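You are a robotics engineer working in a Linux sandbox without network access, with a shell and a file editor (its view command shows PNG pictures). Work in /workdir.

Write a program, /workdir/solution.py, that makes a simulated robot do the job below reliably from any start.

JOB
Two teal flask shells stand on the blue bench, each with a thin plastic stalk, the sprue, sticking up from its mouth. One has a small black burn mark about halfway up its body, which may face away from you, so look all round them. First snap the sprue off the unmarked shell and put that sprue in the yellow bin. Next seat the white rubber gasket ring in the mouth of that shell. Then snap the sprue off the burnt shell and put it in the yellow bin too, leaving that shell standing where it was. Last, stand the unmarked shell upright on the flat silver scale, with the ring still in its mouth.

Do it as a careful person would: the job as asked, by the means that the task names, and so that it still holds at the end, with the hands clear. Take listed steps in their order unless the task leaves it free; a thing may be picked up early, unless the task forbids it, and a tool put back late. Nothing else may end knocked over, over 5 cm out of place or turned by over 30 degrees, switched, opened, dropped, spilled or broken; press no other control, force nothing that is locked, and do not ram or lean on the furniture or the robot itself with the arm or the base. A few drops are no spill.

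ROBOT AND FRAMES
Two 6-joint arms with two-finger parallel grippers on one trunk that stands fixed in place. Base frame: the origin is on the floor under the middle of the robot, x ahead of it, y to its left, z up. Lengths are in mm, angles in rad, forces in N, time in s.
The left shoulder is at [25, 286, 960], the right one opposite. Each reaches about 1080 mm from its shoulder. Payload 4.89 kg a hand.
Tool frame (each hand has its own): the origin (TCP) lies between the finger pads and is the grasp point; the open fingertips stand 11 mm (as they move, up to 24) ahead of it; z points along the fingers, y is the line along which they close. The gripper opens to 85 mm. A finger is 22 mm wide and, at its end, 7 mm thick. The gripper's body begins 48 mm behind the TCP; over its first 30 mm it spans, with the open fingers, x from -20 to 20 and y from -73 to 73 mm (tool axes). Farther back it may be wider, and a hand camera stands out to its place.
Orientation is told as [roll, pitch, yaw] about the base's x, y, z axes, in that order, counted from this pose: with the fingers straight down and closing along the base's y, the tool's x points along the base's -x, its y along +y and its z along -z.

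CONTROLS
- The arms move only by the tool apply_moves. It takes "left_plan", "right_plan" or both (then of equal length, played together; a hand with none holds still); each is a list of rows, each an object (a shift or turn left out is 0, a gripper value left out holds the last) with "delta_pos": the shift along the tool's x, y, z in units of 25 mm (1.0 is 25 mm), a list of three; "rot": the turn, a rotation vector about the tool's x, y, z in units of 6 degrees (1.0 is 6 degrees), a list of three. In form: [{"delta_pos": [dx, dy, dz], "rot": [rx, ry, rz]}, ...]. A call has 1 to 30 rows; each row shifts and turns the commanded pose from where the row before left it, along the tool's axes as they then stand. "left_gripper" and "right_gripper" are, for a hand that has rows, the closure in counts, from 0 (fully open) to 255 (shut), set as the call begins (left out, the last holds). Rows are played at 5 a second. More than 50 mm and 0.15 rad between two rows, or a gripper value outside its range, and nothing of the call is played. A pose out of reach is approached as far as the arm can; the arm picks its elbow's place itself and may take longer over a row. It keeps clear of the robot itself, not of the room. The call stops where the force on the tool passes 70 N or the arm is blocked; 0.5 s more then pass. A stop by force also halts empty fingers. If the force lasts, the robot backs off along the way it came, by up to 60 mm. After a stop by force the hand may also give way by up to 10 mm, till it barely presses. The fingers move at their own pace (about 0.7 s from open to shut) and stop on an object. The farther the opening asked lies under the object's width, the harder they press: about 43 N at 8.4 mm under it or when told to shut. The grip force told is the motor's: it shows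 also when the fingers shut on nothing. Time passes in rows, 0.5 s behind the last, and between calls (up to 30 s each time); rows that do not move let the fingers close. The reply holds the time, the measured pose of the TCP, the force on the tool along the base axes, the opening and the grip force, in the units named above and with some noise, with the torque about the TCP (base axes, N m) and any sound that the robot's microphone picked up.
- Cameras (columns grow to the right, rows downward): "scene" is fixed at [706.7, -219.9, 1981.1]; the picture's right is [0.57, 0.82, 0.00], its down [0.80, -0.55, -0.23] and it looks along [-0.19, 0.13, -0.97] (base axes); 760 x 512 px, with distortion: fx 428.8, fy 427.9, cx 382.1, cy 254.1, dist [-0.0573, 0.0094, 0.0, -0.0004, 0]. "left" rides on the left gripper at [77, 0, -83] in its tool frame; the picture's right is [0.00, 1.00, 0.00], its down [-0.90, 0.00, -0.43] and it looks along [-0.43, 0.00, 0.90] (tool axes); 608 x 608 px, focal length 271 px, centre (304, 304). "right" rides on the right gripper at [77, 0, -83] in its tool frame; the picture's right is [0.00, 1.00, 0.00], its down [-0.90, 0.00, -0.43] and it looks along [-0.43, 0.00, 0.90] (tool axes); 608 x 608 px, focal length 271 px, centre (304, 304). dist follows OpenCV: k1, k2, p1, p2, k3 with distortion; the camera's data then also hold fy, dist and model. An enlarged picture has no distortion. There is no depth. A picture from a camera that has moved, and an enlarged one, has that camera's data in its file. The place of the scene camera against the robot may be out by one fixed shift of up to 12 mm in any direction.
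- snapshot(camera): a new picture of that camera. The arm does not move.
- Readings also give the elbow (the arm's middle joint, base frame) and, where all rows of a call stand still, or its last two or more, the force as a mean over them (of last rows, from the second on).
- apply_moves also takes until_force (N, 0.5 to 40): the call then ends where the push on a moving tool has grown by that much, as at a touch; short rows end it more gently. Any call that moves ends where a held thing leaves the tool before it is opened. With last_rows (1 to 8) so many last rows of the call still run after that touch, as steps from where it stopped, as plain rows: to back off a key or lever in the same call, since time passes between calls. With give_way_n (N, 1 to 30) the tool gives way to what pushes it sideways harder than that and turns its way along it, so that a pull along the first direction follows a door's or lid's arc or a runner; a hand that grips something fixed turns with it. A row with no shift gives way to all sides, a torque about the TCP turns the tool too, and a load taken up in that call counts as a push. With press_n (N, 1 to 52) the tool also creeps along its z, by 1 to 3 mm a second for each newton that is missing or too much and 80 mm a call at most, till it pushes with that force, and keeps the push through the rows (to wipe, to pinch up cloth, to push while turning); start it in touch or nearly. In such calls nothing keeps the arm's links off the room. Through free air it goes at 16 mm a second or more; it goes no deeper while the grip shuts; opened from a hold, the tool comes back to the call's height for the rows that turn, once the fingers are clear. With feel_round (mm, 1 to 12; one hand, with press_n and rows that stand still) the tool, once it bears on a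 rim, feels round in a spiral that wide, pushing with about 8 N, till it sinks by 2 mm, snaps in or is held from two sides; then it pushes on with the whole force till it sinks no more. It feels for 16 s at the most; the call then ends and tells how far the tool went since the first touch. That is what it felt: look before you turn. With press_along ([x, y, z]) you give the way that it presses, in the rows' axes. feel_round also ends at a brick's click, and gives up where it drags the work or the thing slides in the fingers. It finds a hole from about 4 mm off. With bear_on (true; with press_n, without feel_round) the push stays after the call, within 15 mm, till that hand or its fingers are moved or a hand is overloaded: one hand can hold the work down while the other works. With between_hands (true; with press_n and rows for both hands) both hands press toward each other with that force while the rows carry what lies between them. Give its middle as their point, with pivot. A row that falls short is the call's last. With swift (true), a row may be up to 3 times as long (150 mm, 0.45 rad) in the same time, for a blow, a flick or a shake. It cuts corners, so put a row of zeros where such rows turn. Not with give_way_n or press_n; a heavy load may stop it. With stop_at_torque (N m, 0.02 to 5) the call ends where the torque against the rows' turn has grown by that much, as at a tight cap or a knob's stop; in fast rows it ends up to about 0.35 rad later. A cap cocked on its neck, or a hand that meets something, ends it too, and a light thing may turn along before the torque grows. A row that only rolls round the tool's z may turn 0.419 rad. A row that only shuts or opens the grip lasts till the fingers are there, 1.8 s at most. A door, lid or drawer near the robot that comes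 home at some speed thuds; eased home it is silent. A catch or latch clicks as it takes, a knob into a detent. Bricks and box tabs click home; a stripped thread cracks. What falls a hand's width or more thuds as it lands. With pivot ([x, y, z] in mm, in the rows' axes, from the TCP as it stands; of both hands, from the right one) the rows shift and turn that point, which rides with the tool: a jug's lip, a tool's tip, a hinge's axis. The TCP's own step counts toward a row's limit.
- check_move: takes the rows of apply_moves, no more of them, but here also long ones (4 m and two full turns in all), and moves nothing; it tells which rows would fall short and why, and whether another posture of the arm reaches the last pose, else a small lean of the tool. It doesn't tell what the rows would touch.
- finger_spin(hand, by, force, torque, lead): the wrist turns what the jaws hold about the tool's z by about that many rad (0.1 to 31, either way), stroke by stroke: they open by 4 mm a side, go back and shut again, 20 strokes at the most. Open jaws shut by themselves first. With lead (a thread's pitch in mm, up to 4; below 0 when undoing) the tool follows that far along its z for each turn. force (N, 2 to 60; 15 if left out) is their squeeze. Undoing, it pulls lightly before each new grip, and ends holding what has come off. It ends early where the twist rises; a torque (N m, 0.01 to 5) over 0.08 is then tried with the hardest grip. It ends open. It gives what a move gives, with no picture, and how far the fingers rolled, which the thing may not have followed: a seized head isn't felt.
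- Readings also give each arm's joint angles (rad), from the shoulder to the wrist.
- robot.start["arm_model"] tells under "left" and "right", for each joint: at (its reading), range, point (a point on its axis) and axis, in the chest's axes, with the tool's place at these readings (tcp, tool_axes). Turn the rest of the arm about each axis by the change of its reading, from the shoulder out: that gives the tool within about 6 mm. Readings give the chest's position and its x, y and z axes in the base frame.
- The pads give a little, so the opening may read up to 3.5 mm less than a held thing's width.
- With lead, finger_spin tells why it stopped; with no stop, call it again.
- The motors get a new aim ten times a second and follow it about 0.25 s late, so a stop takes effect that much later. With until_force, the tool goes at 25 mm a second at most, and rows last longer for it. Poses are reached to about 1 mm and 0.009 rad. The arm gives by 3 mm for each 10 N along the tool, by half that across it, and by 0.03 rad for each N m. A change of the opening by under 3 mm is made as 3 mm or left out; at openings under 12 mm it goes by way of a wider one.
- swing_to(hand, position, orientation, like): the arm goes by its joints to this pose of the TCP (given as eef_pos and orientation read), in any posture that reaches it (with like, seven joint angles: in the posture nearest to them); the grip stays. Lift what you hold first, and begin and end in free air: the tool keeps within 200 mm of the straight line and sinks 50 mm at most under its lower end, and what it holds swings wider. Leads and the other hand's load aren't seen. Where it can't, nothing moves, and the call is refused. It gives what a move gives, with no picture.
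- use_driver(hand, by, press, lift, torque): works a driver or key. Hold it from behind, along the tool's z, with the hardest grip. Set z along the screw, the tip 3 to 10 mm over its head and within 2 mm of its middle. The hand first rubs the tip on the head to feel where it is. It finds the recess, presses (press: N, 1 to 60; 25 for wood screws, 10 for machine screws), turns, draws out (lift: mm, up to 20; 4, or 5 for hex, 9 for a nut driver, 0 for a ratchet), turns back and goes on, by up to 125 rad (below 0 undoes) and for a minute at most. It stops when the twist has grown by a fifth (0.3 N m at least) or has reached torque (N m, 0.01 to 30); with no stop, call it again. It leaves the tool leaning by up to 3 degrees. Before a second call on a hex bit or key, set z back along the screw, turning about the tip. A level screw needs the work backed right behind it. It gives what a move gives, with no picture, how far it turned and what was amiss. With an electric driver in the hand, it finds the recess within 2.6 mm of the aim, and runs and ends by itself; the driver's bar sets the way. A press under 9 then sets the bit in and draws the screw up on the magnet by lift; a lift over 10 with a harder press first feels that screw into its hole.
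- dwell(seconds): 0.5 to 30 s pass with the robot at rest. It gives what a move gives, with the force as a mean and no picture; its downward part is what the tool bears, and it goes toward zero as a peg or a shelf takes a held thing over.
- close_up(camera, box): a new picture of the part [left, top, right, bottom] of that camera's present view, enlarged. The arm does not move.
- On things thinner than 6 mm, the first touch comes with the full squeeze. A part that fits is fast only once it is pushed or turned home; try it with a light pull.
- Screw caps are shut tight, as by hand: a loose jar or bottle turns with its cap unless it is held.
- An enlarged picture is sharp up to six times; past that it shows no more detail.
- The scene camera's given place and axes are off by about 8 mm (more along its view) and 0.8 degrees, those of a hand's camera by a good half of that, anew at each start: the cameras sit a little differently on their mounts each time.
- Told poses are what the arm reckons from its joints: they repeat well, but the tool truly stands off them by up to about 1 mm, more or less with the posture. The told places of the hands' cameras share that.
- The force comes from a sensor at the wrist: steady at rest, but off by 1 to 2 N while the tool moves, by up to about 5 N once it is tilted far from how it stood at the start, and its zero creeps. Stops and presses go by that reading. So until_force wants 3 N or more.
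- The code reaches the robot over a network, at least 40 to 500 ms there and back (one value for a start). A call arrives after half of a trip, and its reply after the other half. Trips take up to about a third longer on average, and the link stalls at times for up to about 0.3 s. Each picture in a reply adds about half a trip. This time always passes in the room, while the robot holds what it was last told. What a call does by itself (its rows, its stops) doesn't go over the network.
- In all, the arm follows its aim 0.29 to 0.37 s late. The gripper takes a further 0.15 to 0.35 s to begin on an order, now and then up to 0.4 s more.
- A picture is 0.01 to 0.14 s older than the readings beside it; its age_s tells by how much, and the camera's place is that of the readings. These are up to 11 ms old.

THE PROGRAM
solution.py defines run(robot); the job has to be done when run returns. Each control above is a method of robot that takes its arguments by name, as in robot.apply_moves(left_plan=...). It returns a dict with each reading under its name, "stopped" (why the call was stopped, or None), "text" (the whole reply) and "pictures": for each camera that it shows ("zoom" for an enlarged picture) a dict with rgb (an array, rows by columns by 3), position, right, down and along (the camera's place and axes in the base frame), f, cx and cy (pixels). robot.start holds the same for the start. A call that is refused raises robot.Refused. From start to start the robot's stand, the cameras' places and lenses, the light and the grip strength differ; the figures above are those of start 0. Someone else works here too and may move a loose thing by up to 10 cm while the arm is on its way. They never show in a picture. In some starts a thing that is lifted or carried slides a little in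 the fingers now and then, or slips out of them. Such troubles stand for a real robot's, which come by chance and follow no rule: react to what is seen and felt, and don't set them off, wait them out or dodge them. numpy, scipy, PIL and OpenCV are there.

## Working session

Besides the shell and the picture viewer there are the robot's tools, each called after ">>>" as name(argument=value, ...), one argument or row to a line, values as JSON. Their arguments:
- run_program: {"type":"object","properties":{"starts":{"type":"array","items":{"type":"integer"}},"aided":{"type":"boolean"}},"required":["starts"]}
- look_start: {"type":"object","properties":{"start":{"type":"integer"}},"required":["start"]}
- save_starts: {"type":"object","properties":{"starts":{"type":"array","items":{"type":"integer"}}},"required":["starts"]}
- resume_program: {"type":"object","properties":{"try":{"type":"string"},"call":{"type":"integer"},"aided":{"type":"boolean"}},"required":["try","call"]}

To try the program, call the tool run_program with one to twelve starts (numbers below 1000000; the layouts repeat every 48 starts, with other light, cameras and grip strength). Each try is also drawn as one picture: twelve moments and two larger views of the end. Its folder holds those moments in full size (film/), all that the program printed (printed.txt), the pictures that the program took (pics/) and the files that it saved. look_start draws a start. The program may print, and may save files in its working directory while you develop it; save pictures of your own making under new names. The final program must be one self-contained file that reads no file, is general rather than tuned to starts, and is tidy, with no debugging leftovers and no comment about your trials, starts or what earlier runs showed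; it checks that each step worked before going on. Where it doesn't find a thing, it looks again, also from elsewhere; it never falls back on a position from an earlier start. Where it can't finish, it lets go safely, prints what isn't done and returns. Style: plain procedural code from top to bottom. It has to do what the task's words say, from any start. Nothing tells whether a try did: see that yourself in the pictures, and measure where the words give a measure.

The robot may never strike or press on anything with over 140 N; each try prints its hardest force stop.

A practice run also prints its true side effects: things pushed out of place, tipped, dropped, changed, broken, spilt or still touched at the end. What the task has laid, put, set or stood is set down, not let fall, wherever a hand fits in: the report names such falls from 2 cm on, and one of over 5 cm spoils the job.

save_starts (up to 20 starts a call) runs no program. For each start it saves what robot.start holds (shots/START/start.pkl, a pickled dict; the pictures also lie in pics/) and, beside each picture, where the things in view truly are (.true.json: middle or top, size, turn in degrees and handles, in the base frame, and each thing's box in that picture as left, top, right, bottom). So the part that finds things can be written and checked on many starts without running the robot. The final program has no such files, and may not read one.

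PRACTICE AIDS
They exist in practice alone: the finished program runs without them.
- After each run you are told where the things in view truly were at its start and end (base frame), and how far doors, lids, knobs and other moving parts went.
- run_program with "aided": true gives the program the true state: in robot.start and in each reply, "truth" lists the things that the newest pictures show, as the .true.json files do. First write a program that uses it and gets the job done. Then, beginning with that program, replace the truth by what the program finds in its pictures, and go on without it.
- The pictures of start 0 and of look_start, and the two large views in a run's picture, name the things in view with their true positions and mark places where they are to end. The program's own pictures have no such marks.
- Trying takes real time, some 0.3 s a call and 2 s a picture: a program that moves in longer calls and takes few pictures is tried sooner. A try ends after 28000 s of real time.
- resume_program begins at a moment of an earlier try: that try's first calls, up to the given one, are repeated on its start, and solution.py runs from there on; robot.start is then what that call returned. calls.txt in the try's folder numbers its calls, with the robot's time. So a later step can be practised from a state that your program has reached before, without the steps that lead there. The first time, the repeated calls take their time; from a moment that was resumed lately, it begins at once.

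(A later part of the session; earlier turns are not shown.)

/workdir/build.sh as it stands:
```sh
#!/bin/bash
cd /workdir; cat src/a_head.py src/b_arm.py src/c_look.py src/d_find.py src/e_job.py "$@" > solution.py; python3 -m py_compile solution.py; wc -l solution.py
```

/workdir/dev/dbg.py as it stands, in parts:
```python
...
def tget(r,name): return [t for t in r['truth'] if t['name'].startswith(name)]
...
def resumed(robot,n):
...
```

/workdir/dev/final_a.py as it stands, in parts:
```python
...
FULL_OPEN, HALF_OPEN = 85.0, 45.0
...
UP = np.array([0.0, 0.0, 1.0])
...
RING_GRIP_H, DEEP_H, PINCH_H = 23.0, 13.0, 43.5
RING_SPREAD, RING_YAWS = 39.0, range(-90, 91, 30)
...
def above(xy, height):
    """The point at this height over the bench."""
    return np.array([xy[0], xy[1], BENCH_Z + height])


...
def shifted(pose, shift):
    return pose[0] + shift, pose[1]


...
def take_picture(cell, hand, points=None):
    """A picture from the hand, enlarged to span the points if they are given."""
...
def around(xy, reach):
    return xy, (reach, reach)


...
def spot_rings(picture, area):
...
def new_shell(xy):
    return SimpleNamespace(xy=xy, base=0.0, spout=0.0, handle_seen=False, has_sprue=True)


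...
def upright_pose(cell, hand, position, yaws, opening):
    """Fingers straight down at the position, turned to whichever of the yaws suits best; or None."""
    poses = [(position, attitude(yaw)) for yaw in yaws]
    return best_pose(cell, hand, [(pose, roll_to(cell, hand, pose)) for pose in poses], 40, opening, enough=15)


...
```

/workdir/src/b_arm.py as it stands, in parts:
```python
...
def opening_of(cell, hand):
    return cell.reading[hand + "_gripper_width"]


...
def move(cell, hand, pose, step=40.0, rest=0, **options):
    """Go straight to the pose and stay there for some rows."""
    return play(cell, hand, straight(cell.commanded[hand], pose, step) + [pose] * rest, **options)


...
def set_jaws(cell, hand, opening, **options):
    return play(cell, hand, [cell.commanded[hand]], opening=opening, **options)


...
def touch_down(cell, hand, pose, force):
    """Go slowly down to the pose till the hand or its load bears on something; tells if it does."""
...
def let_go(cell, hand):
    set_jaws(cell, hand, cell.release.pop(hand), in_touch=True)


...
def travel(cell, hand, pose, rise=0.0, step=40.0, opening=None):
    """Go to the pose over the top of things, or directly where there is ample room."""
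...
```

View /workdir/dev/v.png

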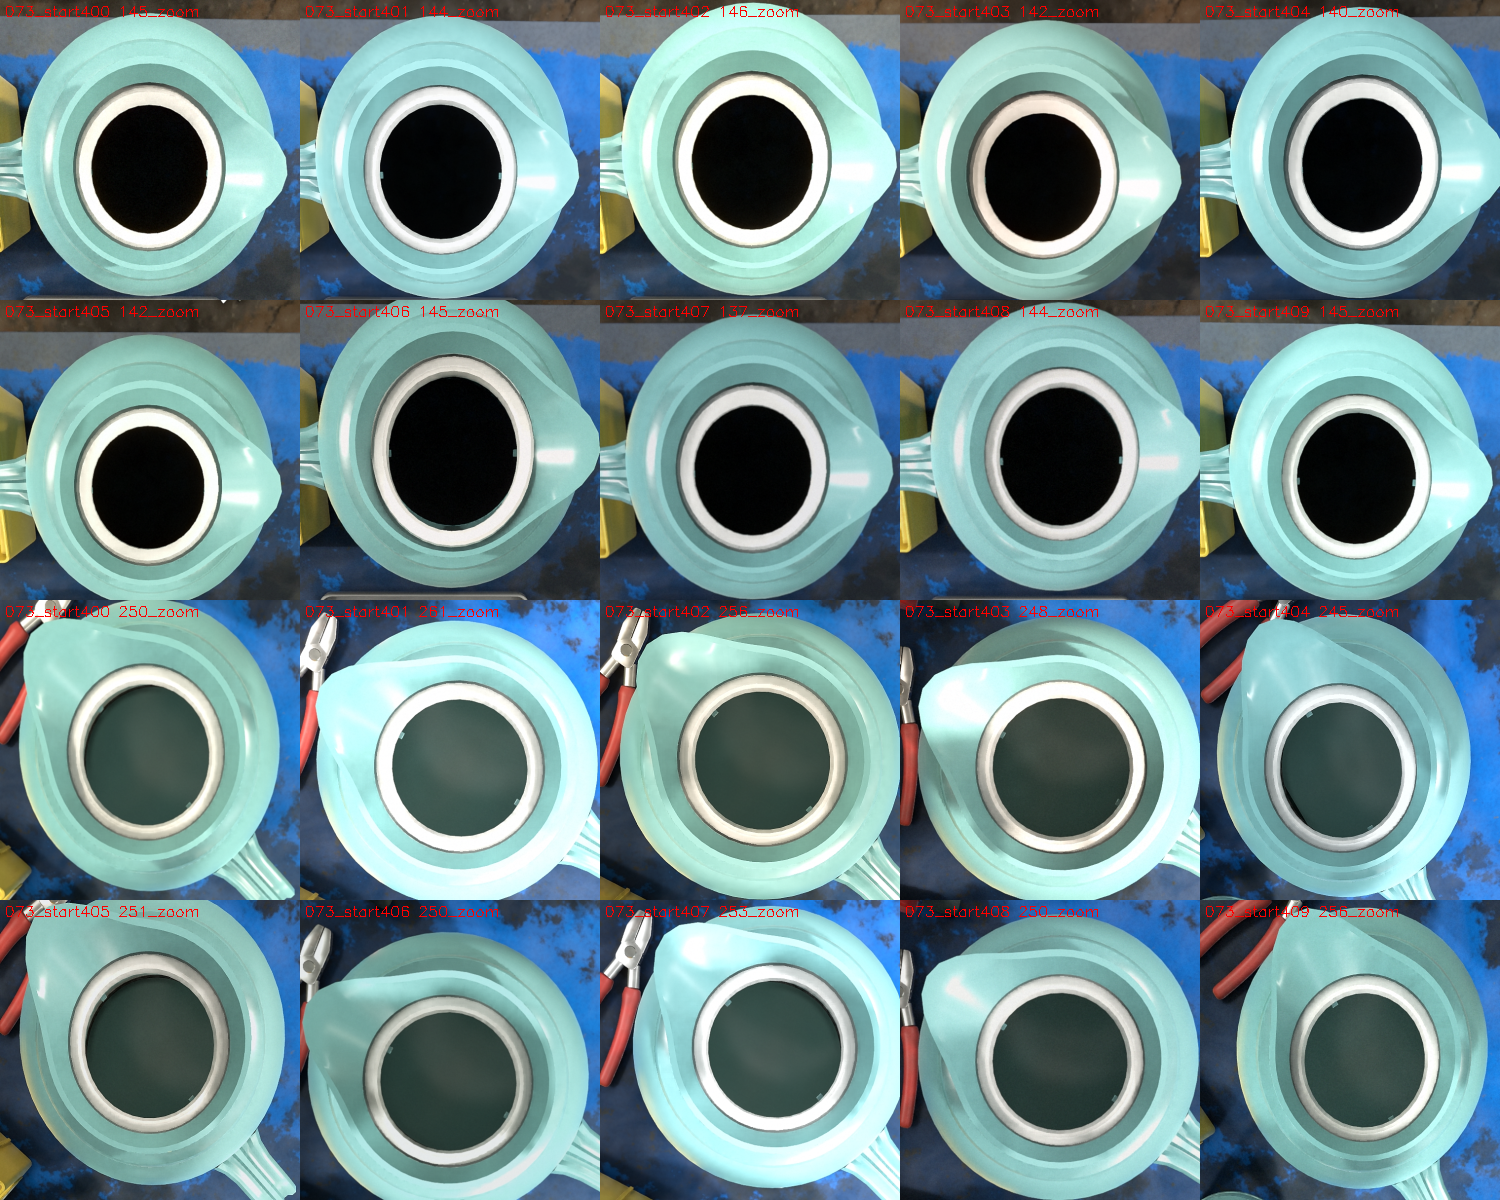

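```bash
cd /workdir && for s in 400 401 402 403 404 405 406 407 408 409 410 411; do python3 - $s <<'E'
import sys
s=sys.argv[1]
L=[l.split() for l in open(f'/workdir/runs/073_start{s}/calls.txt')]
L=[(int(a[0]),float(a[1]),a[3]) for a in L]
# find lay: after ring close_up
i=[k for k in range(85,130) if L[k][2]=='close_up']
k=i[1] if len(i)>1 else 0
print(s,[(L[j][0],round(L[j][1]-L[j-1][1],1),L[j][2][0]) for j in range(k,k+17)])
E
done; cat dev/mont.py | head -5; ls shots | tr '\n' ' '; ls dev
```

```text
400 [(103, 0.3, 'c'), (104, 1.2, 'a'), (105, 3.1, 'a'), (106, 1.1, 'a'), (107, 1.0, 'a'), (108, 1.1, 'a'), (109, 0.1, 's'), (110, 1.2, 'a'), (111, 4.7, 'a'), (112, 5.6, 'a'), (113, 5.7, 'a'), (114, 1.3, 'a'), (115, 1.6, 'a'), (116, 1.4, 'a'), (117, 2.5, 'a'), (118, 0.0, 's'), (119, 0.3, 'c')]
401 [(105, 0.3, 'c'), (106, 1.4, 'a'), (107, 3.2, 'a'), (108, 0.2, 's'), (109, 1.3, 'a'), (110, 4.9, 'a'), (111, 5.8, 'a'), (112, 5.8, 'a'), (113, 1.4, 'a'), (114, 1.8, 'a'), (115, 1.4, 'a'), (116, 2.4, 'a'), (117, 0.2, 's'), (118, 0.3, 'c'), (119, 2.3, 'a'), (120, 2.0, 'a'), (121, 0.9, 'a')]
402 [(93, 0.4, 'c'), (94, 3.1, 'a'), (95, 4.8, 'a'), (96, 2.5, 'a'), (97, 1.6, 'a'), (98, 1.5, 'a'), (99, 1.8, 'a'), (100, 0.4, 's'), (101, 3.6, 'a'), (102, 2.8, 'a'), (103, 0.3, 's'), (104, 0.5, 'c'), (105, 1.6, 'a'), (106, 3.4, 'a'), (107, 1.3, 'a'), (108, 0.3, 's'), (109, 1.5, 'a')]
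403 [(100, 0.3, 'c'), (101, 1.4, 'a'), (102, 3.2, 'a'), (103, 1.2, 'a'), (104, 1.2, 'a'), (105, 1.2, 'a'), (106, 0.2, 's'), (107, 1.3, 'a'), (108, 4.8, 'a'), (109, 5.8, 'a'), (110, 5.8, 'a'), (111, 1.4, 'a'), (112, 1.8, 'a'), (113, 1.4, 'a'), (114, 1.9, 'a'), (115, 0.1, 's'), (116, 0.4, 'c')]
404 [(102, 0.3, 'c'), (103, 1.2, 'a'), (104, 3.2, 'a'), (105, 0.1, 's'), (106, 1.2, 'a'), (107, 4.5, 'a'), (108, 5.7, 'a'), (109, 5.7, 'a'), (110, 1.3, 'a'), (111, 1.7, 'a'), (112, 1.3, 'a'), (113, 1.7, 'a'), (114, 0.1, 's'), (115, 0.2, 'c'), (116, 2.1, 'a'), (117, 1.1, 'a'), (118, 1.1, 'a')]
405 [(101, 0.2, 'c'), (102, 1.3, 'a'), (103, 3.1, 'a'), (104, 1.2, 'a'), (105, 1.1, 'a'), (106, 1.1, 'a'), (107, 0.1, 's'), (108, 1.2, 'a'), (109, 4.7, 'a'), (110, 5.7, 'a'), (111, 1.0, 'a'), (112, 1.5, 'a'), (113, 1.7, 'a'), (114, 1.4, 'a'), (115, 1.8, 'a'), (116, 0.0, 's'), (117, 0.2, 'c')]
406 [(102, 0.4, 'c'), (103, 1.5, 'a'), (104, 3.3, 'a'), (105, 1.2, 'a'), (106, 1.2, 'a'), (107, 1.3, 'a'), (108, 0.2, 's'), (109, 1.4, 'a'), (110, 4.8, 'a'), (111, 5.8, 'a'), (112, 5.9, 'a'), (113, 5.8, 'a'), (114, 1.8, 'a'), (115, 1.5, 'a'), (116, 1.8, 'a'), (117, 0.3, 's'), (118, 0.4, 'c')]
407 [(98, 0.3, 'c'), (99, 1.2, 'a'), (100, 3.1, 'a'), (101, 1.1, 'a'), (102, 0.1, 's'), (103, 1.2, 'a'), (104, 4.5, 'a'), (105, 5.7, 'a'), (106, 5.6, 'a'), (107, 1.3, 'a'), (108, 1.7, 'a'), (109, 1.3, 'a'), (110, 2.7, 'a'), (111, 0.1, 's'), (112, 0.3, 'c'), (113, 2.0, 'a'), (114, 1.9, 'a')]
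408 [(101, 0.5, 'c'), (102, 1.5, 'a'), (103, 3.4, 'a'), (104, 1.3, 'a'), (105, 1.3, 'a'), (106, 1.3, 'a'), (107, 0.3, 's'), (108, 1.4, 'a'), (109, 5.4, 'a'), (110, 5.9, 'a'), (111, 5.9, 'a'), (112, 1.4, 'a'), (113, 2.0, 'a'), (114, 1.5, 'a'), (115, 2.7, 'a'), (116, 0.4, 's'), (117, 0.4, 'c')]
409 [(101, 0.9, 'c'), (102, 2.0, 'a'), (103, 3.5, 'a'), (104, 1.5, 'a'), (105, 1.6, 'a'), (106, 0.4, 's'), (107, 1.8, 'a'), (108, 5.1, 'a'), (109, 6.1, 'a'), (110, 6.1, 'a'), (111, 1.8, 'a'), (112, 2.1, 'a'), (113, 1.8, 'a'), (114, 2.6, 'a'), (115, 0.6, 's'), (116, 0.9, 'c'), (117, 2.7, 'a')]
410 [(103, 0.2, 'c'), (104, 1.3, 'a'), (105, 3.2, 'a'), (106, 0.0, 's'), (107, 1.3, 'a'), (108, 4.5, 'a'), (109, 5.7, 'a'), (110, 5.8, 'a'), (111, 1.3, 'a'), (112, 1.8, 'a'), (113, 1.4, 'a'), (114, 1.7, 'a'), (115, 0.1, 's'), (116, 0.3, 'c'), (117, 1.1, 'a'), (118, 3.9, 'a'), (119, 1.2, 'a')]
411 [(104, 0.2, 'c'), (105, 1.2, 'a'), (106, 3.2, 'a'), (107, 1.1, 'a'), (108, 1.2, 'a'), (109, 1.1, 'a'), (110, 0.1, 's'), (111, 1.2, 'a'), (112, 4.7, 'a'), (113, 5.8, 'a'), (114, 5.7, 'a'), (115, 1.3, 'a'), (116, 1.8, 'a'), (117, 1.4, 'a'), (118, 1.7, 'a'), (119, 0.1, 's'), (120, 0.2, 'c')]
import sys,cv2,numpy as np,glob,os
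def mont(files,out,cols=3,size=600):
    ims=[]
    for f in files:
        im=cv2.imread(f); s=size/max(im.shape[:2]); im=cv2.resize(im,None,fx=s,fy=s,interpolation=cv2.INTER_AREA if s<1 else cv2.INTER_CUBIC)
0 1 10 101 11 12 13 14 15 16 17 18 19 2 20 209 21 22 23 24 25 26 27 28 29 3 30 309 31 314159 32 33 34 35 36 37 38 39 4 40 41 42 43 44 45 46 47 48 49 5 5003 6 63 7 777 8 9 90210 999983 data.py
dbg.py
e1.py
e10.py
e11.py
e12.py
e13.py
e14.py
e15.py
e16.py
e17.py
e18.py
e19.py
e2.py
e20.py
e21.py
e22.py
e23.py
e24.py
e25.py
e26.py
e27.py
e28.py
e29.py
e3.py
e30.py
e31.py
e32.py
e33.py
e34.py
e4.py
e5.py
e6.py
e7.py
e8.py
e9.py
f1.py
final_a.py
kin.py
last.sh
lg.sh
lib0.py
m0.png
m1.png
m2.png
m3.png
mk.sh
mont.py
pick.py
plumb.pkl
rect.py
res13.pkl
res_bin.pkl
res_burn.pkl
res_cast.pkl
res_fing.pkl
res_fing2.pkl
res_litter.pkl
res_mouth.pkl
res_ring.pkl
res_ringnear.pkl
res_ringzoom.pkl
res_scale.pkl
res_scale2.pkl
res_scale3.pkl
res_seat.pkl
seated.txt
setup.py
side.py
solution_062.py
src_ctx4
src_ctx5
src_ctx6
src_ctx7
t1.py
t10.py
t11.py
t12.py
t13.py
t14.py
t15.py
t16.py
t17.py
t18.py
t19.py
t2.py
t20.py
t21.py
t22.py
t23.py
t24.py
t25.py
t26.py
t27.py
t28.py
t29.py
t3.py
t30.py
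t31.py
t32.py
t33.py
t34.py
t35.py
t36.py
t37.py
t38.py
t39.py
t4.py
t40.py
t41.py
t42.py
t5.py
t6.py
t7.py
t8.py
t9.py
trace.py
v.png
v1.py
v10.py
v11.py
v12.py
v2.py
v3.py
v4.py
v5.py
v6.py
v7.py
v8.py
v9.py
```

>>> save_starts(
  starts=[410],
)

```text
shots/410: start.pkl, pics/000_scene.true.json, pics/000_right.true.json, pics/000_left.true.json
```

```bash
cd /workdir && cat > dev/e35.py <<'E'
def rz(r):
    t=tget(r,'gasket r'); s=tget(r,'shell')
    if not t: return 'gone'
    t=t[0]; return f"{(np.array(t['centre'])-(s[0]['top'] if s else 0)).round(1).tolist()} {[int(c[2]-1067) for c in t['corners']]} top {t['top_z']-1067:.0f}"
def snap(cell,h,tag):
    r=cell.robot.close_up(camera=h,box=[184,230,424,470])
    print(tag,r['t'],(np.array(cell.reading[h+'_eef_pos'])-[585,200,1067]).round(1),cell.reading[h+'_ft_force'],opening_of(cell,h),rz(r))
def run(robot):
    cell=resumed(robot,410); h='left'
    top=cell.commanded[h]; pose=shifted(top,-(60-DEEP_H)*UP)
    snap(cell,h,'top')
    move(cell, h, shifted(top, -13 * UP), step=8); snap(cell,h,'47')
    t,s=move(cell, h, pose, step=2, rest=2, until_force=15, in_touch=True); snap(cell,h,'deep'); print(s)
    for opening in (RING_SPREAD - 3, RING_SPREAD - 6, 22):
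        t,s=set_jaws(cell, h, opening, in_touch=True); snap(cell,h,f'o{opening}')
        print([l for l in t.split('\n') if not l.startswith(('left','right','chest','t:'))])
    for z in (20,27,34,47,60):
        move(cell, h, shifted(top,(z-60)*UP), step=10); snap(cell,h,f'z{z}')
E
./build.sh dev/dbg.py dev/e35.py
```

```text
1409 solution.py
```

>>> resume_program(
  try="073_start410",
  call=106,
  aided=true,
)

```text
start 410: the program crashed; ended at 203 s after 2 calls; force stops 0; side effects: ring is still touched; picture: runs/075_start410/film.png
truly, at the start (base frame, mm): untrimmed flask shell middle [585.0, 176.0, 903.0], turned -90.0 degrees; sprue middle [585.0, 200.0, 1102.0], turned -90.0 degrees; sample bin middle [580.0, -50.0, 782.0], turned 0.0 degrees; gasket ring middle [650.0, 400.0, 723.0]; shell top [585.0, 200.0, 1067.0], turned -90.0 degrees; flask shell with a black burn mark middle [585.0, -324.0, 903.0], turned -90.0 degrees; sprue middle [585.0, -300.0, 1102.0], turned -90.0 degrees; bench scale middle [840.0, -190.0, 729.0], turned -90.0 degrees
truly, at the end (base frame, mm): untrimmed flask shell middle [585.0, 176.0, 903.0], turned -91.0 degrees; sprue middle [552.0, -68.0, 727.0], turned 179.0 degrees; sample bin middle [580.0, -50.0, 782.0], turned 0.0 degrees; gasket ring middle [585.0, 200.0, 1107.0]; shell top [585.0, 200.0, 1067.0], turned -91.0 degrees; flask shell with a black burn mark middle [585.0, -324.0, 903.0], turned -90.0 degrees; sprue middle [585.0, -300.0, 1102.0], turned -90.0 degrees; bench scale middle [840.0, -190.0, 729.0], turned -90.0 degrees
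truly, parts that move: power switch of the foil press turns from 0 (shut) to 90 (open) degrees: 90 at the start, 90 to 90 on the way, 90 at the end; air valve of the foil press turns from 90 (shut) to 0 (open) degrees: 0 at the start, 0 to 0 on the way, 0 at the end; stamp button of the foil press slides from 0 (shut) to 6 (open) mm: -0 at the start, -0 to -0 on the way, -0 at the end; dwell switch of the foil press turns from 0 (shut) to 90 (open) degrees: 0 at the start, 0 to 0 on the way, 0 at the end; stop button of the foil press slides from 0 (shut) to 6 (open) mm: -0 at the start, -0 to -0 on the way, -0 at the end; bench scale tare button slides from 0 (shut) to 2 (open) mm: -0 at the start, -0 to -0 on the way, -0 at the end; heat switch of the foil press turns from 0 (shut) to 90 (open) degrees: 90 at the start, 90 to 90 on the way, 90 at the end
Traceback (most recent call last):
  File "solution.py", line 1402, in run
    snap(cell,h,'top')
    ~~~~^^^^^^^^^^^^^^
  File "solution.py", line 1398, in snap
    print(tag,r['t'],(np.array(cell.reading[h+'_eef_pos'])-[585,200,1067]).round(1),cell.reading[h+'_ft_force'],opening_of(cell,h),rz(r))
              ~^^^^^
KeyError: 't'
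```

```bash
cd /workdir && sed -i "s/print(tag,r\['t'\],/print(tag,cell.reading['t'],/" dev/e35.py && ./build.sh dev/dbg.py dev/e35.py
```

```text
1409 solution.py
```

>>> resume_program(
  try="073_start410",
  call=106,
  aided=true,
)

```text
start 410: the program ran to its end; ended at 228 s after 22 calls; force stops 0; side effects: none; picture: runs/076_start410/film.png
truly, at the start (base frame, mm): untrimmed flask shell middle [585.0, 176.0, 903.0], turned -90.0 degrees; sprue middle [585.0, 200.0, 1102.0], turned -90.0 degrees; sample bin middle [580.0, -50.0, 782.0], turned 0.0 degrees; gasket ring middle [650.0, 400.0, 723.0]; shell top [585.0, 200.0, 1067.0], turned -90.0 degrees; flask shell with a black burn mark middle [585.0, -324.0, 903.0], turned -90.0 degrees; sprue middle [585.0, -300.0, 1102.0], turned -90.0 degrees; bench scale middle [840.0, -190.0, 729.0], turned -90.0 degrees
truly, at the end (base frame, mm): untrimmed flask shell middle [585.0, 175.0, 903.0], turned -91.0 degrees; sprue middle [552.0, -68.0, 727.0], turned 179.0 degrees; sample bin middle [580.0, -50.0, 782.0], turned 0.0 degrees; gasket ring middle [585.0, 200.0, 1070.0]; shell top [585.0, 200.0, 1067.0], turned -91.0 degrees; flask shell with a black burn mark middle [585.0, -324.0, 903.0], turned -90.0 degrees; sprue middle [585.0, -300.0, 1102.0], turned -90.0 degrees; bench scale middle [840.0, -190.0, 729.0], turned -90.0 degrees
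top 202.6 [-0.5 -0.4 59.9] [-0.1, 0.1, -0.2] 39.1 [0.0, 0.0, 40.0] [40, 40, 40, 40] top 43
47 203.9 [-0.6 -0.1 47. ] [-0.2, 0.1, -0.3] 39.1 [0.0, 0.0, 27.0] [27, 27, 27, 27] top 30
deep 208.8 [ 0.5  0.3 14.8] [-0.4, 1.6, 5.6] 40.4 [1.0, 0.0, 4.0] [3, 3, 4, 7] top 10
None
o36.0 214.7 [-0.1 -0.1 14.2] [0.4, 0.9, 2.7] 34.8 [0.0, 0.0, 4.0] [2, 3, 5, 5] top 8
[]
o33.0 220.6 [-0.2  0.  13.9] [-0.1, 0.6, 2.6] 31.9 [0.0, -1.0, 4.0] [3, 4, 5, 4] top 8
[]
o22 222.1 [-0.6 -0.2 12.8] [0.1, -1.1, 1.0] 21.6 [0.0, 0.0, 3.0] [3, 4, 3, 3] top 7
[]
z20 223.2 [-0.4  0.  19.8] [-0.3, 0.0, -0.1] 22.1 [0.0, 0.0, 3.0] [2, 3, 2, 2] top 6
z27 224.3 [-0.6 -1.4 27.1] [0.0, 0.4, -0.5] 22.1 [0.0, 0.0, 3.0] [3, 4, 4, 3] top 6
z34 225.3 [-0.5 -0.2 33.8] [-0.3, -0.1, -0.2] 22.1 [0.0, 0.0, 3.0] [3, 4, 4, 3] top 6
z47 226.6 [-0.4  0.  46.5] [-0.1, 0.4, -0.3] 22.1 [0.0, 0.0, 3.0] [3, 4, 4, 3] top 6
z60 227.9 [-0.3  0.  60.7] [-0.2, -0.4, -0.6] 22.1 [0.0, 0.0, 3.0] [3, 4, 4, 3] top 6
```

```bash
cd /workdir && cat > dev/e36.py <<'E'
def rz(r):
    t=tget(r,'gasket r')
    if not t: return 'gone'
    t=t[0]; return f"{t['centre']} {[int(c[2]) for c in t['corners']]}"
def snap(cell,h,tag):
    r=cell.robot.close_up(camera=h,box=[154,200,454,500])
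    print(tag,cell.reading['t'],cell.reading[h+'_eef_pos'],cell.reading[h+'_ft_force'],opening_of(cell,h),rz(r))
def base(robot):
    cell=resumed(robot,410); h='left'
    A=new_shell(np.array([585.,200])); A.spout=90; A.has_sprue=False; A.handle_seen=True
    B=new_shell(np.array([585.,-300])); B.spout=90
    cell.shells=[A,B]; cell.parked={'right'}; cell.ring_place=np.array([650.,400]); cell.bin=SimpleNamespace(xy=np.array([580,-50.]),yaw=0)
    return cell,h,A
E
cat > dev/e37.py <<'E'
def run(robot):
    cell,hand,A=base(robot); h=hand
    cell.release[h]=22
    snap(cell,h,'start')
    pose = upright_pose(cell, hand, above(cell.ring_place, RING_GRIP_H), RING_YAWS, RING_SPREAD)
    travel(cell, hand, shifted(pose, 35 * UP), rise=30, step=25); snap(cell,h,'over')
    touch_down(cell, hand, pose, 5); snap(cell,h,'down')
    let_go(cell, hand); snap(cell,h,'22')
    set_jaws(cell, hand, 0); snap(cell,h,'0')
    move(cell, hand, shifted(pose, -4 * UP), step=3, rest=2, until_force=12); snap(cell,h,'press')
    set_jaws(cell, hand, 16); snap(cell,h,'16')
    move(cell, hand, shifted(pose, 35 * UP), step=10); snap(cell,h,'up')
E
./build.sh dev/dbg.py dev/e36.py dev/e37.py
```

```text
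1416 solution.py
```

>>> resume_program(
  try="073_start410",
  call=125,
  aided=true,
)

```text
start 410: the program ran to its end; ended at 265 s after 19 calls; force stops 0; side effects: ring is still touched; picture: runs/077_start410/film.png
truly, at the start (base frame, mm): untrimmed flask shell middle [585.0, 176.0, 903.0], turned -90.0 degrees; sprue middle [585.0, 200.0, 1102.0], turned -90.0 degrees; sample bin middle [580.0, -50.0, 782.0], turned 0.0 degrees; gasket ring middle [650.0, 400.0, 723.0]; shell top [585.0, 200.0, 1067.0], turned -90.0 degrees; flask shell with a black burn mark middle [585.0, -324.0, 903.0], turned -90.0 degrees; sprue middle [585.0, -300.0, 1102.0], turned -90.0 degrees; bench scale middle [840.0, -190.0, 729.0], turned -90.0 degrees
truly, at the end (base frame, mm): untrimmed flask shell middle [585.0, 176.0, 903.0], turned -91.0 degrees; sprue middle [552.0, -68.0, 727.0], turned 179.0 degrees; sample bin middle [580.0, -50.0, 782.0], turned 0.0 degrees; gasket ring middle [653.0, 396.0, 740.0]; shell top [585.0, 200.0, 1067.0], turned -91.0 degrees; flask shell with a black burn mark middle [585.0, -324.0, 903.0], turned -90.0 degrees; sprue middle [585.0, -300.0, 1102.0], turned -90.0 degrees; bench scale middle [840.0, -190.0, 729.0], turned -90.0 degrees; white rag middle [745.0, 612.0, 724.0], its own corners [[758.0, 694.0, 728.0], [802.0, 549.0, 722.0], [718.0, 539.0, 724.0], [683.0, 662.0, 723.0]], 91% lying open; gasket tray middle [815.0, 170.0, 731.0], turned -90.0 degrees; power switch of the foil press middle [934.0, 255.0, 785.0], turned to 90.0 degrees (shut 0.0, open 90.0); heat switch of the foil press middle [934.0, 185.0, 785.0], turned to 90.0 degrees (shut 0.0, open 90.0); dwell switch of the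 foil press middle [934.0, 115.0, 785.0], turned to 0.0 degrees (shut 0.0, open 90.0)
truly, parts that move: power switch of the foil press turns from 0 (shut) to 90 (open) degrees: 90 at the start, 90 to 90 on the way, 90 at the end; heat switch of the foil press turns from 0 (shut) to 90 (open) degrees: 90 at the start, 90 to 90 on the way, 90 at the end; dwell switch of the foil press turns from 0 (shut) to 90 (open) degrees: 0 at the start, 0 to 0 on the way, 0 at the end
start 241.5 [584.7, 199.0, 1125.0] [-0.1, 0.0, -0.5] 43.6 [585.0, 197.0, 1113.0] [1117, 1107, 1111, 1117]
over 252.0 [649.3, 400.4, 778.3] [-0.5, 0.1, 0.2] 43.6 [650.0, 399.0, 767.0] [770, 760, 765, 770]
down 256.7 [649.2, 399.1, 743.7] [-0.3, 0.1, 0.0] 43.6 [650.0, 398.0, 732.0] [735, 726, 730, 736]
22 258.6 [649.4, 399.1, 744.1] [0.1, 0.1, 0.8] 23.6 [650.0, 394.0, 723.0] [723, 722, 724, 724]
0 260.1 [649.4, 399.1, 744.2] [-0.1, 0.2, 0.5] 0.0 [642.0, 386.0, 723.0] [724, 722, 723, 724]
press 261.5 [649.5, 399.1, 743.9] [-0.5, -0.3, 1.1] 0.0 [642.0, 386.0, 723.0] [724, 723, 723, 724]
16 263.0 [649.4, 398.8, 744.4] [-0.5, -0.8, 1.2] 16.1 [648.0, 391.0, 723.0] [723, 723, 724, 723]
up 264.7 [650.2, 401.0, 777.2] [-0.4, 0.0, -0.5] 16.1 [653.0, 396.0, 740.0] [753, 748, 728, 734]
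```

```bash
cd /workdir && python3 dev/mont.py 4 420 $(ls runs/077_start410/pics/*zoom.png | tail -8)
```

```text
(no output)
```

View /workdir/dev/v.png

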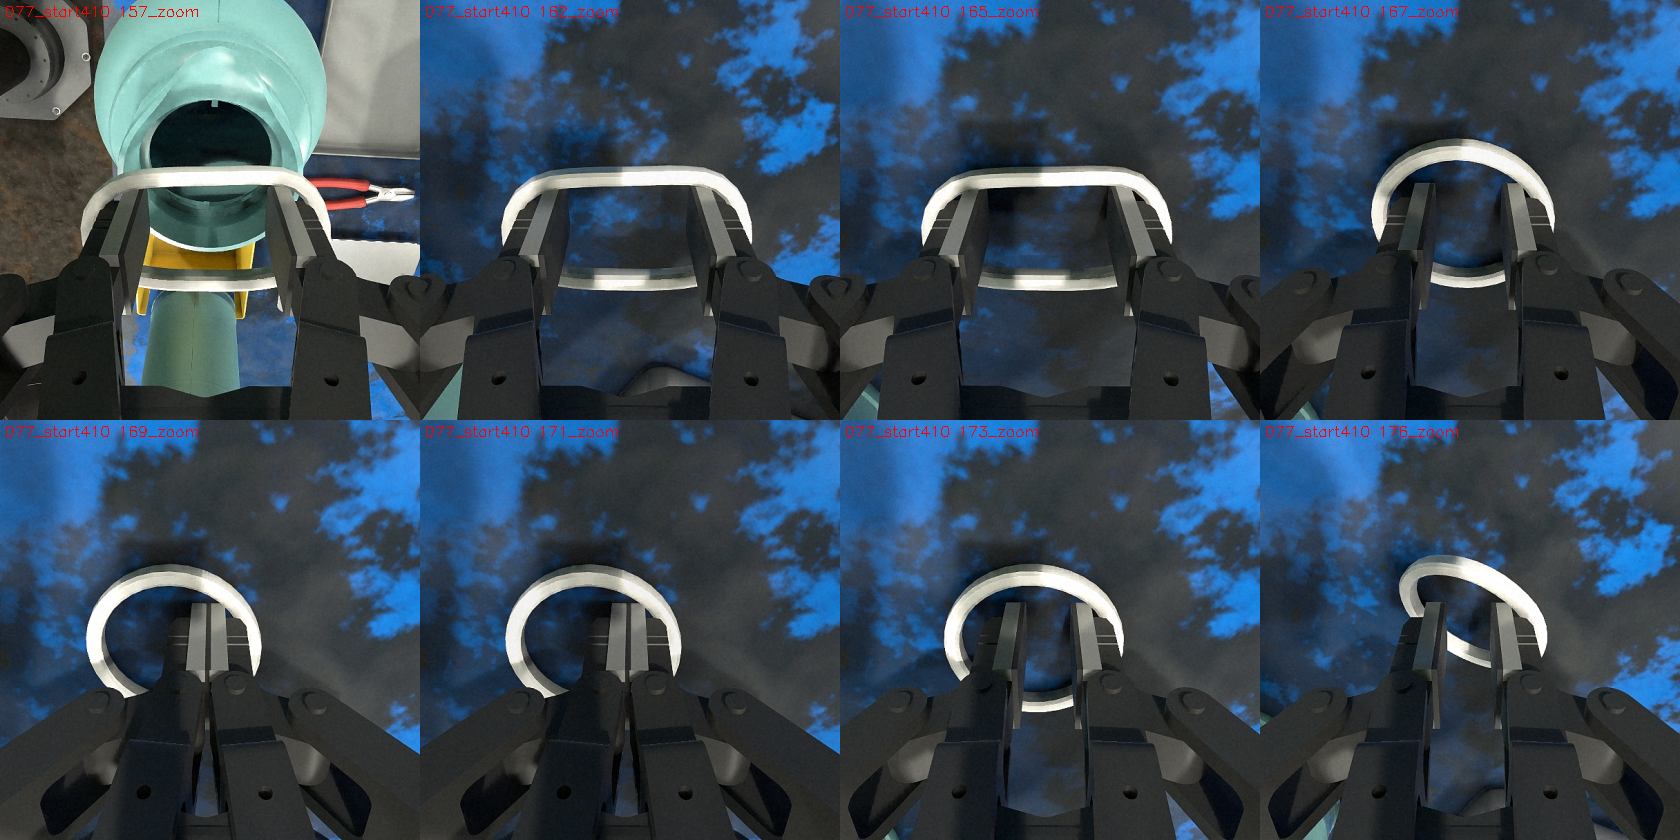

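```bash
cd /workdir && cat > dev/e38.py <<'E'
def rz(r):
    t=tget(r,'gasket r')
    if not t: return 'gone'
    t=t[0]; return f"{(np.array(t['centre'])-[585,200,1067]).tolist()} {[int(c[2]-1067) for c in t['corners']]}"
def snap(cell,h,tag):
    r=cell.robot.close_up(camera=h,box=[184,230,424,470])
    print(tag,cell.reading['t'],(np.array(cell.reading[h+'_eef_pos'])-[585,200,1067]).round(1),cell.reading[h+'_ft_force'],opening_of(cell,h),rz(r))
def deep(robot):
    cell,h,A=base(robot)
    p,R=cell.commanded[h]; pose=np.r_[p[:2],1067+DEEP_H],R
    cell.commanded[h]=pose
    return cell,h,A,pose,shifted(pose,(60-DEEP_H)*UP)
E
cat > dev/e39.py <<'E'
def run(robot):
    cell,h,A,pose,top=deep(robot)
    snap(cell,h,'deep')
    for opening in (RING_SPREAD - 3, RING_SPREAD - 6, 22):
        t,s=set_jaws(cell, h, opening, in_touch=True); snap(cell,h,f'o{opening}')
    for z in (20,27,34,47,60):
        move(cell, h, shifted(top,(z-60)*UP), step=10); snap(cell,h,f'z{z}')
E
./build.sh dev/dbg.py dev/e36.py dev/e38.py dev/e39.py
```

```text
1423 solution.py
```

>>> resume_program(
  try="073_start410",
  call=108,
  aided=true,
)

```text
start 410: the program ran to its end; ended at 228 s after 18 calls; force stops 0; side effects: none; picture: runs/078_start410/film.png
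truly, at the start (base frame, mm): untrimmed flask shell middle [585.0, 176.0, 903.0], turned -90.0 degrees; sprue middle [585.0, 200.0, 1102.0], turned -90.0 degrees; sample bin middle [580.0, -50.0, 782.0], turned 0.0 degrees; gasket ring middle [650.0, 400.0, 723.0]; shell top [585.0, 200.0, 1067.0], turned -90.0 degrees; flask shell with a black burn mark middle [585.0, -324.0, 903.0], turned -90.0 degrees; sprue middle [585.0, -300.0, 1102.0], turned -90.0 degrees; bench scale middle [840.0, -190.0, 729.0], turned -90.0 degrees
truly, at the end (base frame, mm): untrimmed flask shell middle [586.0, 176.0, 903.0], turned -90.0 degrees; sprue middle [552.0, -68.0, 727.0], turned 179.0 degrees; sample bin middle [580.0, -50.0, 782.0], turned 0.0 degrees; gasket ring middle [585.0, 199.0, 1079.0]; shell top [586.0, 200.0, 1067.0], turned -90.0 degrees; flask shell with a black burn mark middle [585.0, -324.0, 903.0], turned -90.0 degrees; sprue middle [585.0, -300.0, 1102.0], turned -90.0 degrees; bench scale middle [840.0, -190.0, 729.0], turned -90.0 degrees
deep 208.3 [-1.4 -0.5 14.5] [-0.1, 1.3, 4.0] 40.4 [0.0, -3.0, 4.0] [4, 3, 3, 6]
o36.0 214.2 [-1.3 -0.3 14.3] [0.0, 0.7, 2.4] 35.2 [0.0, -2.0, 4.0] [4, 3, 3, 4]
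o33.0 220.1 [-1.6 -0.4 13.9] [-0.1, 0.3, 2.2] 32.4 [0.0, -2.0, 4.0] [5, 3, 3, 3]
o22 221.6 [-1.3 -0.2 13.3] [-0.3, -0.6, 0.6] 22.1 [0.0, 0.0, 8.0] [8, 6, 7, 8]
z20 222.7 [-2.2 -0.4 20.4] [-0.1, -0.5, 0.2] 22.3 [0.0, -1.0, 13.0] [8, 12, 16, 15]
z27 223.8 [-0.9 -0.4 26.4] [0.0, 0.1, -0.2] 22.3 [0.0, -1.0, 12.0] [12, 8, 14, 17]
z34 224.9 [-2.1 -0.5 34.2] [-0.5, -0.1, -0.6] 22.3 [0.0, -1.0, 12.0] [12, 8, 14, 17]
z47 226.2 [-0.8 -0.6 46.9] [-0.1, -0.1, -1.0] 22.3 [0.0, -1.0, 12.0] [12, 8, 14, 17]
z60 227.4 [-1.1 -0.8 60.4] [-0.4, -0.1, -0.6] 22.3 [0.0, -1.0, 12.0] [12, 8, 14, 17]
```

```bash
cd /workdir && python3 dev/mont.py 5 340 $(ls runs/078_start410/pics/*zoom.png | tail -9) $(ls runs/076_start410/pics/*zoom.png | tail -9 | head -6)
```

```text
(no output)
```

View /workdir/dev/v.png

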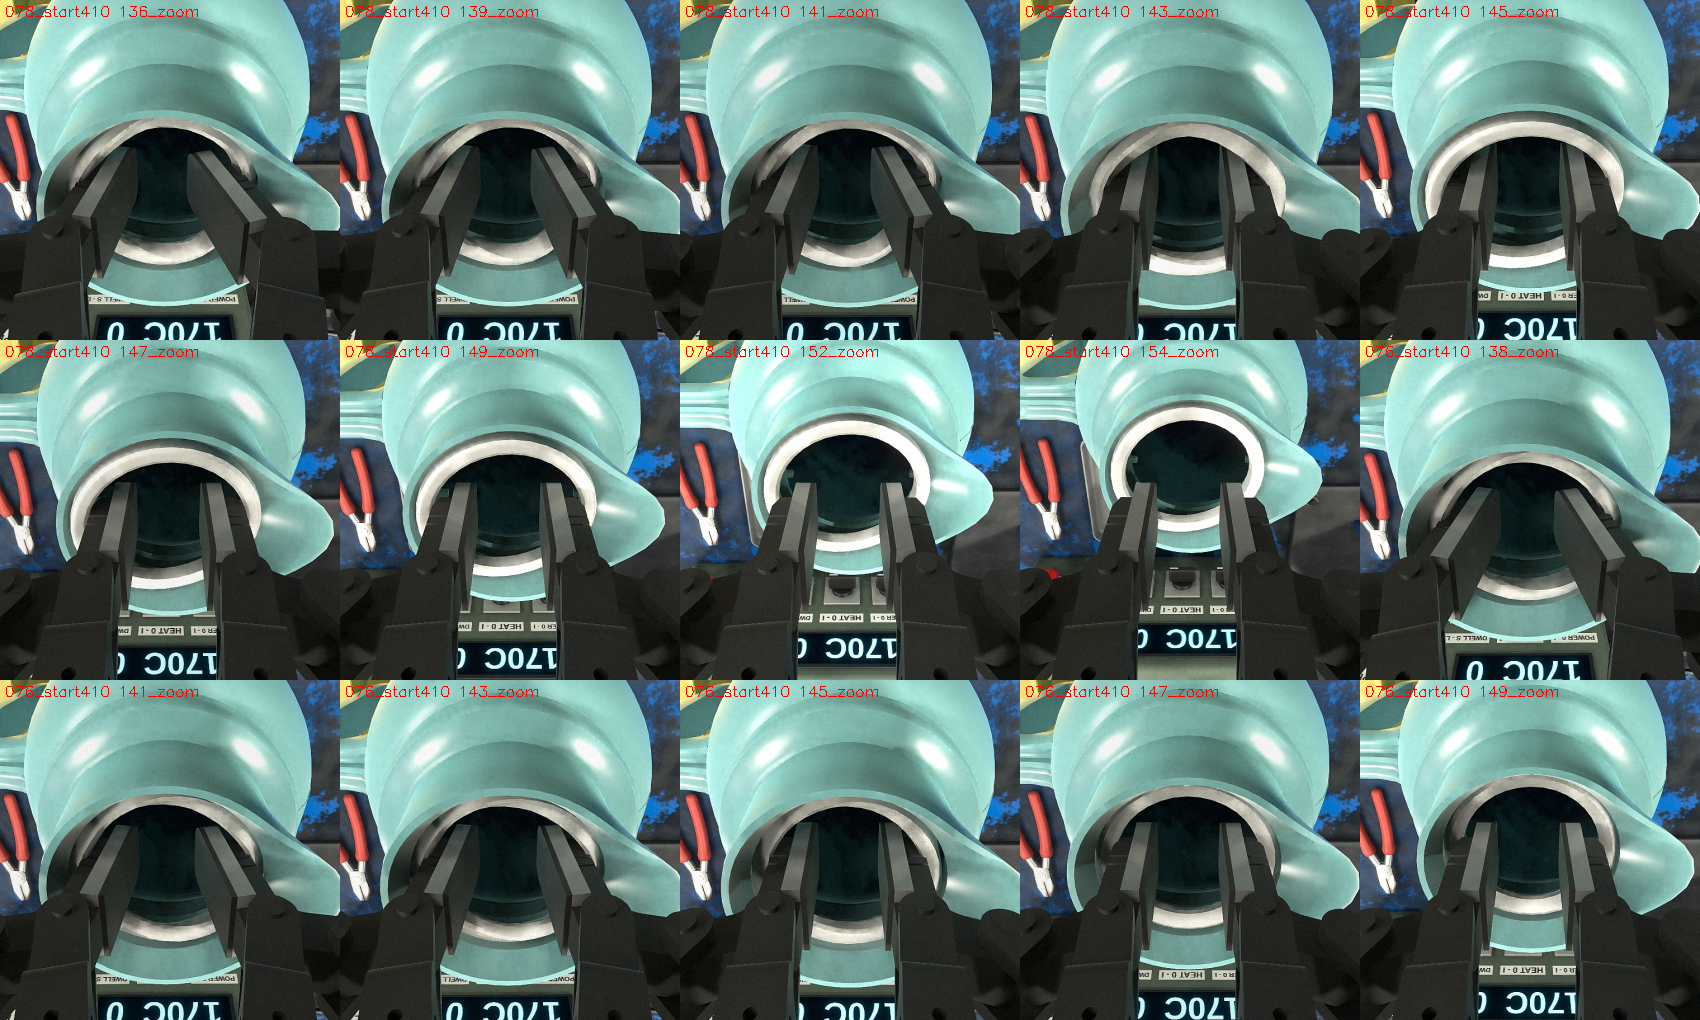

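```bash
cd /workdir && cat > dev/e39.py <<'E'
def run(robot):
    cell,h,A,pose,top=deep(robot)
    for opening in (36,33,30,27):
        t,s=set_jaws(cell, h, opening, in_touch=True)
        if opening<33: snap(cell,h,f'o{opening}')
    move(cell, h, shifted(top,(19-60)*UP), step=2, in_touch=True); snap(cell,h,f'z19')
    t,s=set_jaws(cell, h, 22, in_touch=True); snap(cell,h,f'o22')
    move(cell, h, top, step=10); snap(cell,h,f'top')
E
./build.sh dev/dbg.py dev/e36.py dev/e38.py dev/e39.py
```

```text
1424 solution.py
```

>>> resume_program(
  try="073_start410",
  call=108,
  aided=true,
)

```text
start 410: the program ran to its end; ended at 237 s after 13 calls; force stops 0; side effects: none; picture: runs/079_start410/film.png
truly, at the start (base frame, mm): untrimmed flask shell middle [585.0, 176.0, 903.0], turned -90.0 degrees; sprue middle [585.0, 200.0, 1102.0], turned -90.0 degrees; sample bin middle [580.0, -50.0, 782.0], turned 0.0 degrees; gasket ring middle [650.0, 400.0, 723.0]; shell top [585.0, 200.0, 1067.0], turned -90.0 degrees; flask shell with a black burn mark middle [585.0, -324.0, 903.0], turned -90.0 degrees; sprue middle [585.0, -300.0, 1102.0], turned -90.0 degrees; bench scale middle [840.0, -190.0, 729.0], turned -90.0 degrees
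truly, at the end (base frame, mm): untrimmed flask shell middle [585.0, 176.0, 903.0], turned -90.0 degrees; sprue middle [552.0, -68.0, 727.0], turned 179.0 degrees; sample bin middle [580.0, -50.0, 782.0], turned 0.0 degrees; gasket ring middle [584.0, 199.0, 1078.0]; shell top [585.0, 200.0, 1067.0], turned -90.0 degrees; flask shell with a black burn mark middle [585.0, -324.0, 903.0], turned -90.0 degrees; sprue middle [585.0, -300.0, 1102.0], turned -90.0 degrees; bench scale middle [840.0, -190.0, 729.0], turned -90.0 degrees
o30 225.5 [-1.4 -0.2 13.5] [-0.2, 0.3, 1.7] 28.3 [0.0, -2.0, 4.0] [3, 3, 3, 3]
o27 231.4 [-1.4 -0.2 13.8] [-0.4, -0.2, 1.1] 25.2 [0.0, -2.0, 4.0] [5, 4, 3, 5]
z19 232.9 [-1.5 -0.1 19. ] [0.3, 0.4, -0.3] 24.8 [-1.0, 0.0, 6.0] [7, 4, 7, 8]
o22 234.6 [-1.4 -0.2 19.1] [-0.1, 0.0, -0.4] 20.8 [-1.0, -1.0, 11.0] [7, 6, 15, 14]
top 236.5 [-2.  -0.2 60. ] [-0.3, 0.0, -0.4] 20.8 [-1.0, -1.0, 11.0] [8, 6, 15, 14]
```

```bash
cd /workdir && cp dev/e37.py dev/e40.py && cat >> dev/e40.py <<'E'
    top=shifted(pose,35*UP)
    for k in range(2):
        set_jaws(cell,h,FULL_OPEN); snap(cell,h,'open')
        print([(r.xy.round(),round(float(r.score),2)) for r in spot_rings(take_picture(cell,h),around(cell.ring_place,70))])
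        move(cell,h,pose,step=10,until_force=6); snap(cell,h,'down')
        set_jaws(cell,h,26,in_touch=True); snap(cell,h,'26')
        set_jaws(cell,h,40,in_touch=True); snap(cell,h,'40')
        move(cell,h,top,step=10); snap(cell,h,'up')
    set_jaws(cell,h,FULL_OPEN); snap(cell,h,'open')
    print([(r.xy.round(),round(float(r.score),2)) for r in spot_rings(take_picture(cell,h),around(cell.ring_place,70))])
E
./build.sh dev/dbg.py dev/e36.py dev/e40.py
```

```text
1426 solution.py
```

>>> resume_program(
  try="073_start410",
  call=125,
  aided=true,
)

```text
start 410: the program ran to its end; ended at 287 s after 44 calls; force stops 0; side effects: none; picture: runs/080_start410/film.png
truly, at the start (base frame, mm): untrimmed flask shell middle [585.0, 176.0, 903.0], turned -90.0 degrees; sprue middle [585.0, 200.0, 1102.0], turned -90.0 degrees; sample bin middle [580.0, -50.0, 782.0], turned 0.0 degrees; gasket ring middle [650.0, 400.0, 723.0]; shell top [585.0, 200.0, 1067.0], turned -90.0 degrees; flask shell with a black burn mark middle [585.0, -324.0, 903.0], turned -90.0 degrees; sprue middle [585.0, -300.0, 1102.0], turned -90.0 degrees; bench scale middle [840.0, -190.0, 729.0], turned -90.0 degrees
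truly, at the end (base frame, mm): untrimmed flask shell middle [585.0, 176.0, 903.0], turned -91.0 degrees; sprue middle [552.0, -68.0, 727.0], turned 179.0 degrees; sample bin middle [580.0, -50.0, 782.0], turned 0.0 degrees; gasket ring middle [628.0, 378.0, 723.0]; shell top [585.0, 200.0, 1067.0], turned -91.0 degrees; flask shell with a black burn mark middle [585.0, -324.0, 903.0], turned -90.0 degrees; sprue middle [585.0, -300.0, 1102.0], turned -90.0 degrees; bench scale middle [840.0, -190.0, 729.0], turned -90.0 degrees; white rag middle [745.0, 612.0, 724.0], its own corners [[758.0, 694.0, 728.0], [802.0, 549.0, 722.0], [718.0, 539.0, 724.0], [683.0, 662.0, 723.0]], 91% lying open; gasket tray middle [815.0, 170.0, 731.0], turned -90.0 degrees; power switch of the foil press middle [934.0, 255.0, 785.0], turned to 90.0 degrees (shut 0.0, open 90.0); heat switch of the foil press middle [934.0, 185.0, 785.0], turned to 90.0 degrees (shut 0.0, open 90.0); dwell switch of the foil press middle [934.0, 115.0, 785.0], turned to 0.0 degrees (shut 0.0, open 90.0)
truly, parts that move: power switch of the foil press turns from 0 (shut) to 90 (open) degrees: 90 at the start, 90 to 90 on the way, 90 at the end; heat switch of the foil press turns from 0 (shut) to 90 (open) degrees: 90 at the start, 90 to 90 on the way, 90 at the end; dwell switch of the foil press turns from 0 (shut) to 90 (open) degrees: 0 at the start, 0 to 0 on the way, 0 at the end
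start 241.5 [584.7, 199.0, 1125.0] [-0.2, -0.2, -0.7] 43.6 [585.0, 197.0, 1113.0] [1117, 1107, 1111, 1117]
over 252.0 [649.1, 400.3, 778.5] [-0.4, 0.0, -0.1] 43.6 [650.0, 399.0, 767.0] [770, 761, 765, 770]
down 256.6 [650.6, 399.5, 742.5] [0.1, 0.0, 0.4] 43.6 [651.0, 398.0, 731.0] [734, 725, 729, 735]
22 258.5 [651.0, 399.7, 743.9] [-0.7, 0.0, 3.4] 22.3 [652.0, 394.0, 723.0] [723, 724, 722, 724]
0 260.4 [651.1, 399.7, 743.8] [-0.6, -0.2, 4.6] 0.0 [646.0, 387.0, 723.0] [724, 723, 723, 724]
press 262.1 [651.1, 399.7, 743.8] [-1.1, -0.9, 14.3] 0.0 [646.0, 387.0, 723.0] [724, 723, 723, 724]
16 264.0 [650.9, 399.7, 744.2] [-0.9, 0.0, 1.7] 16.1 [650.0, 392.0, 723.0] [723, 723, 724, 723]
up 265.7 [648.8, 400.2, 771.7] [0.1, -0.3, -0.7] 16.1 [650.0, 392.0, 723.0] [723, 723, 724, 723]
open 267.6 [648.9, 400.2, 771.9] [0.0, -0.3, -0.6] 85.2 [650.0, 392.0, 723.0] [723, 723, 724, 723]
[(array([646., 394.]), 0.48)]
down 269.8 [649.8, 399.9, 742.8] [-0.2, 0.0, 0.3] 85.2 [650.0, 392.0, 723.0] [723, 723, 724, 723]
26 271.7 [651.2, 399.6, 747.8] [0.6, -2.0, 10.5] 26.4 [649.0, 392.0, 724.0] [724, 722, 724, 726]
40 274.1 [652.0, 399.5, 749.3] [-0.4, 0.0, -0.3] 40.0 [644.0, 389.0, 723.0] [723, 723, 724, 723]
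up 275.8 [649.8, 400.2, 778.1] [0.2, -0.3, -0.5] 40.0 [644.0, 389.0, 723.0] [723, 723, 724, 723]
open 277.4 [649.8, 400.2, 778.0] [-0.3, -0.2, -0.5] 85.2 [644.0, 389.0, 723.0] [723, 723, 724, 723]
[(array([642., 392.]), 0.52)]
down 279.9 [650.0, 400.2, 742.8] [-0.2, -0.1, 0.2] 85.2 [644.0, 389.0, 723.0] [723, 723, 724, 723]
26 281.8 [650.3, 399.7, 743.7] [-0.3, -0.6, 3.0] 25.9 [628.0, 378.0, 723.0] [723, 723, 724, 723]
40 283.3 [650.2, 399.8, 742.7] [0.1, 0.0, 0.0] 40.0 [628.0, 378.0, 723.0] [723, 723, 724, 723]
up 285.0 [650.5, 399.8, 778.0] [-0.3, 0.0, -0.4] 40.0 [628.0, 378.0, 723.0] [723, 723, 724, 723]
open 286.9 [650.5, 399.8, 777.9] [-0.3, -0.1, 0.0] 84.8 [628.0, 378.0, 723.0] [723, 723, 724, 723]
[(array([626., 381.]), 0.52)]
```

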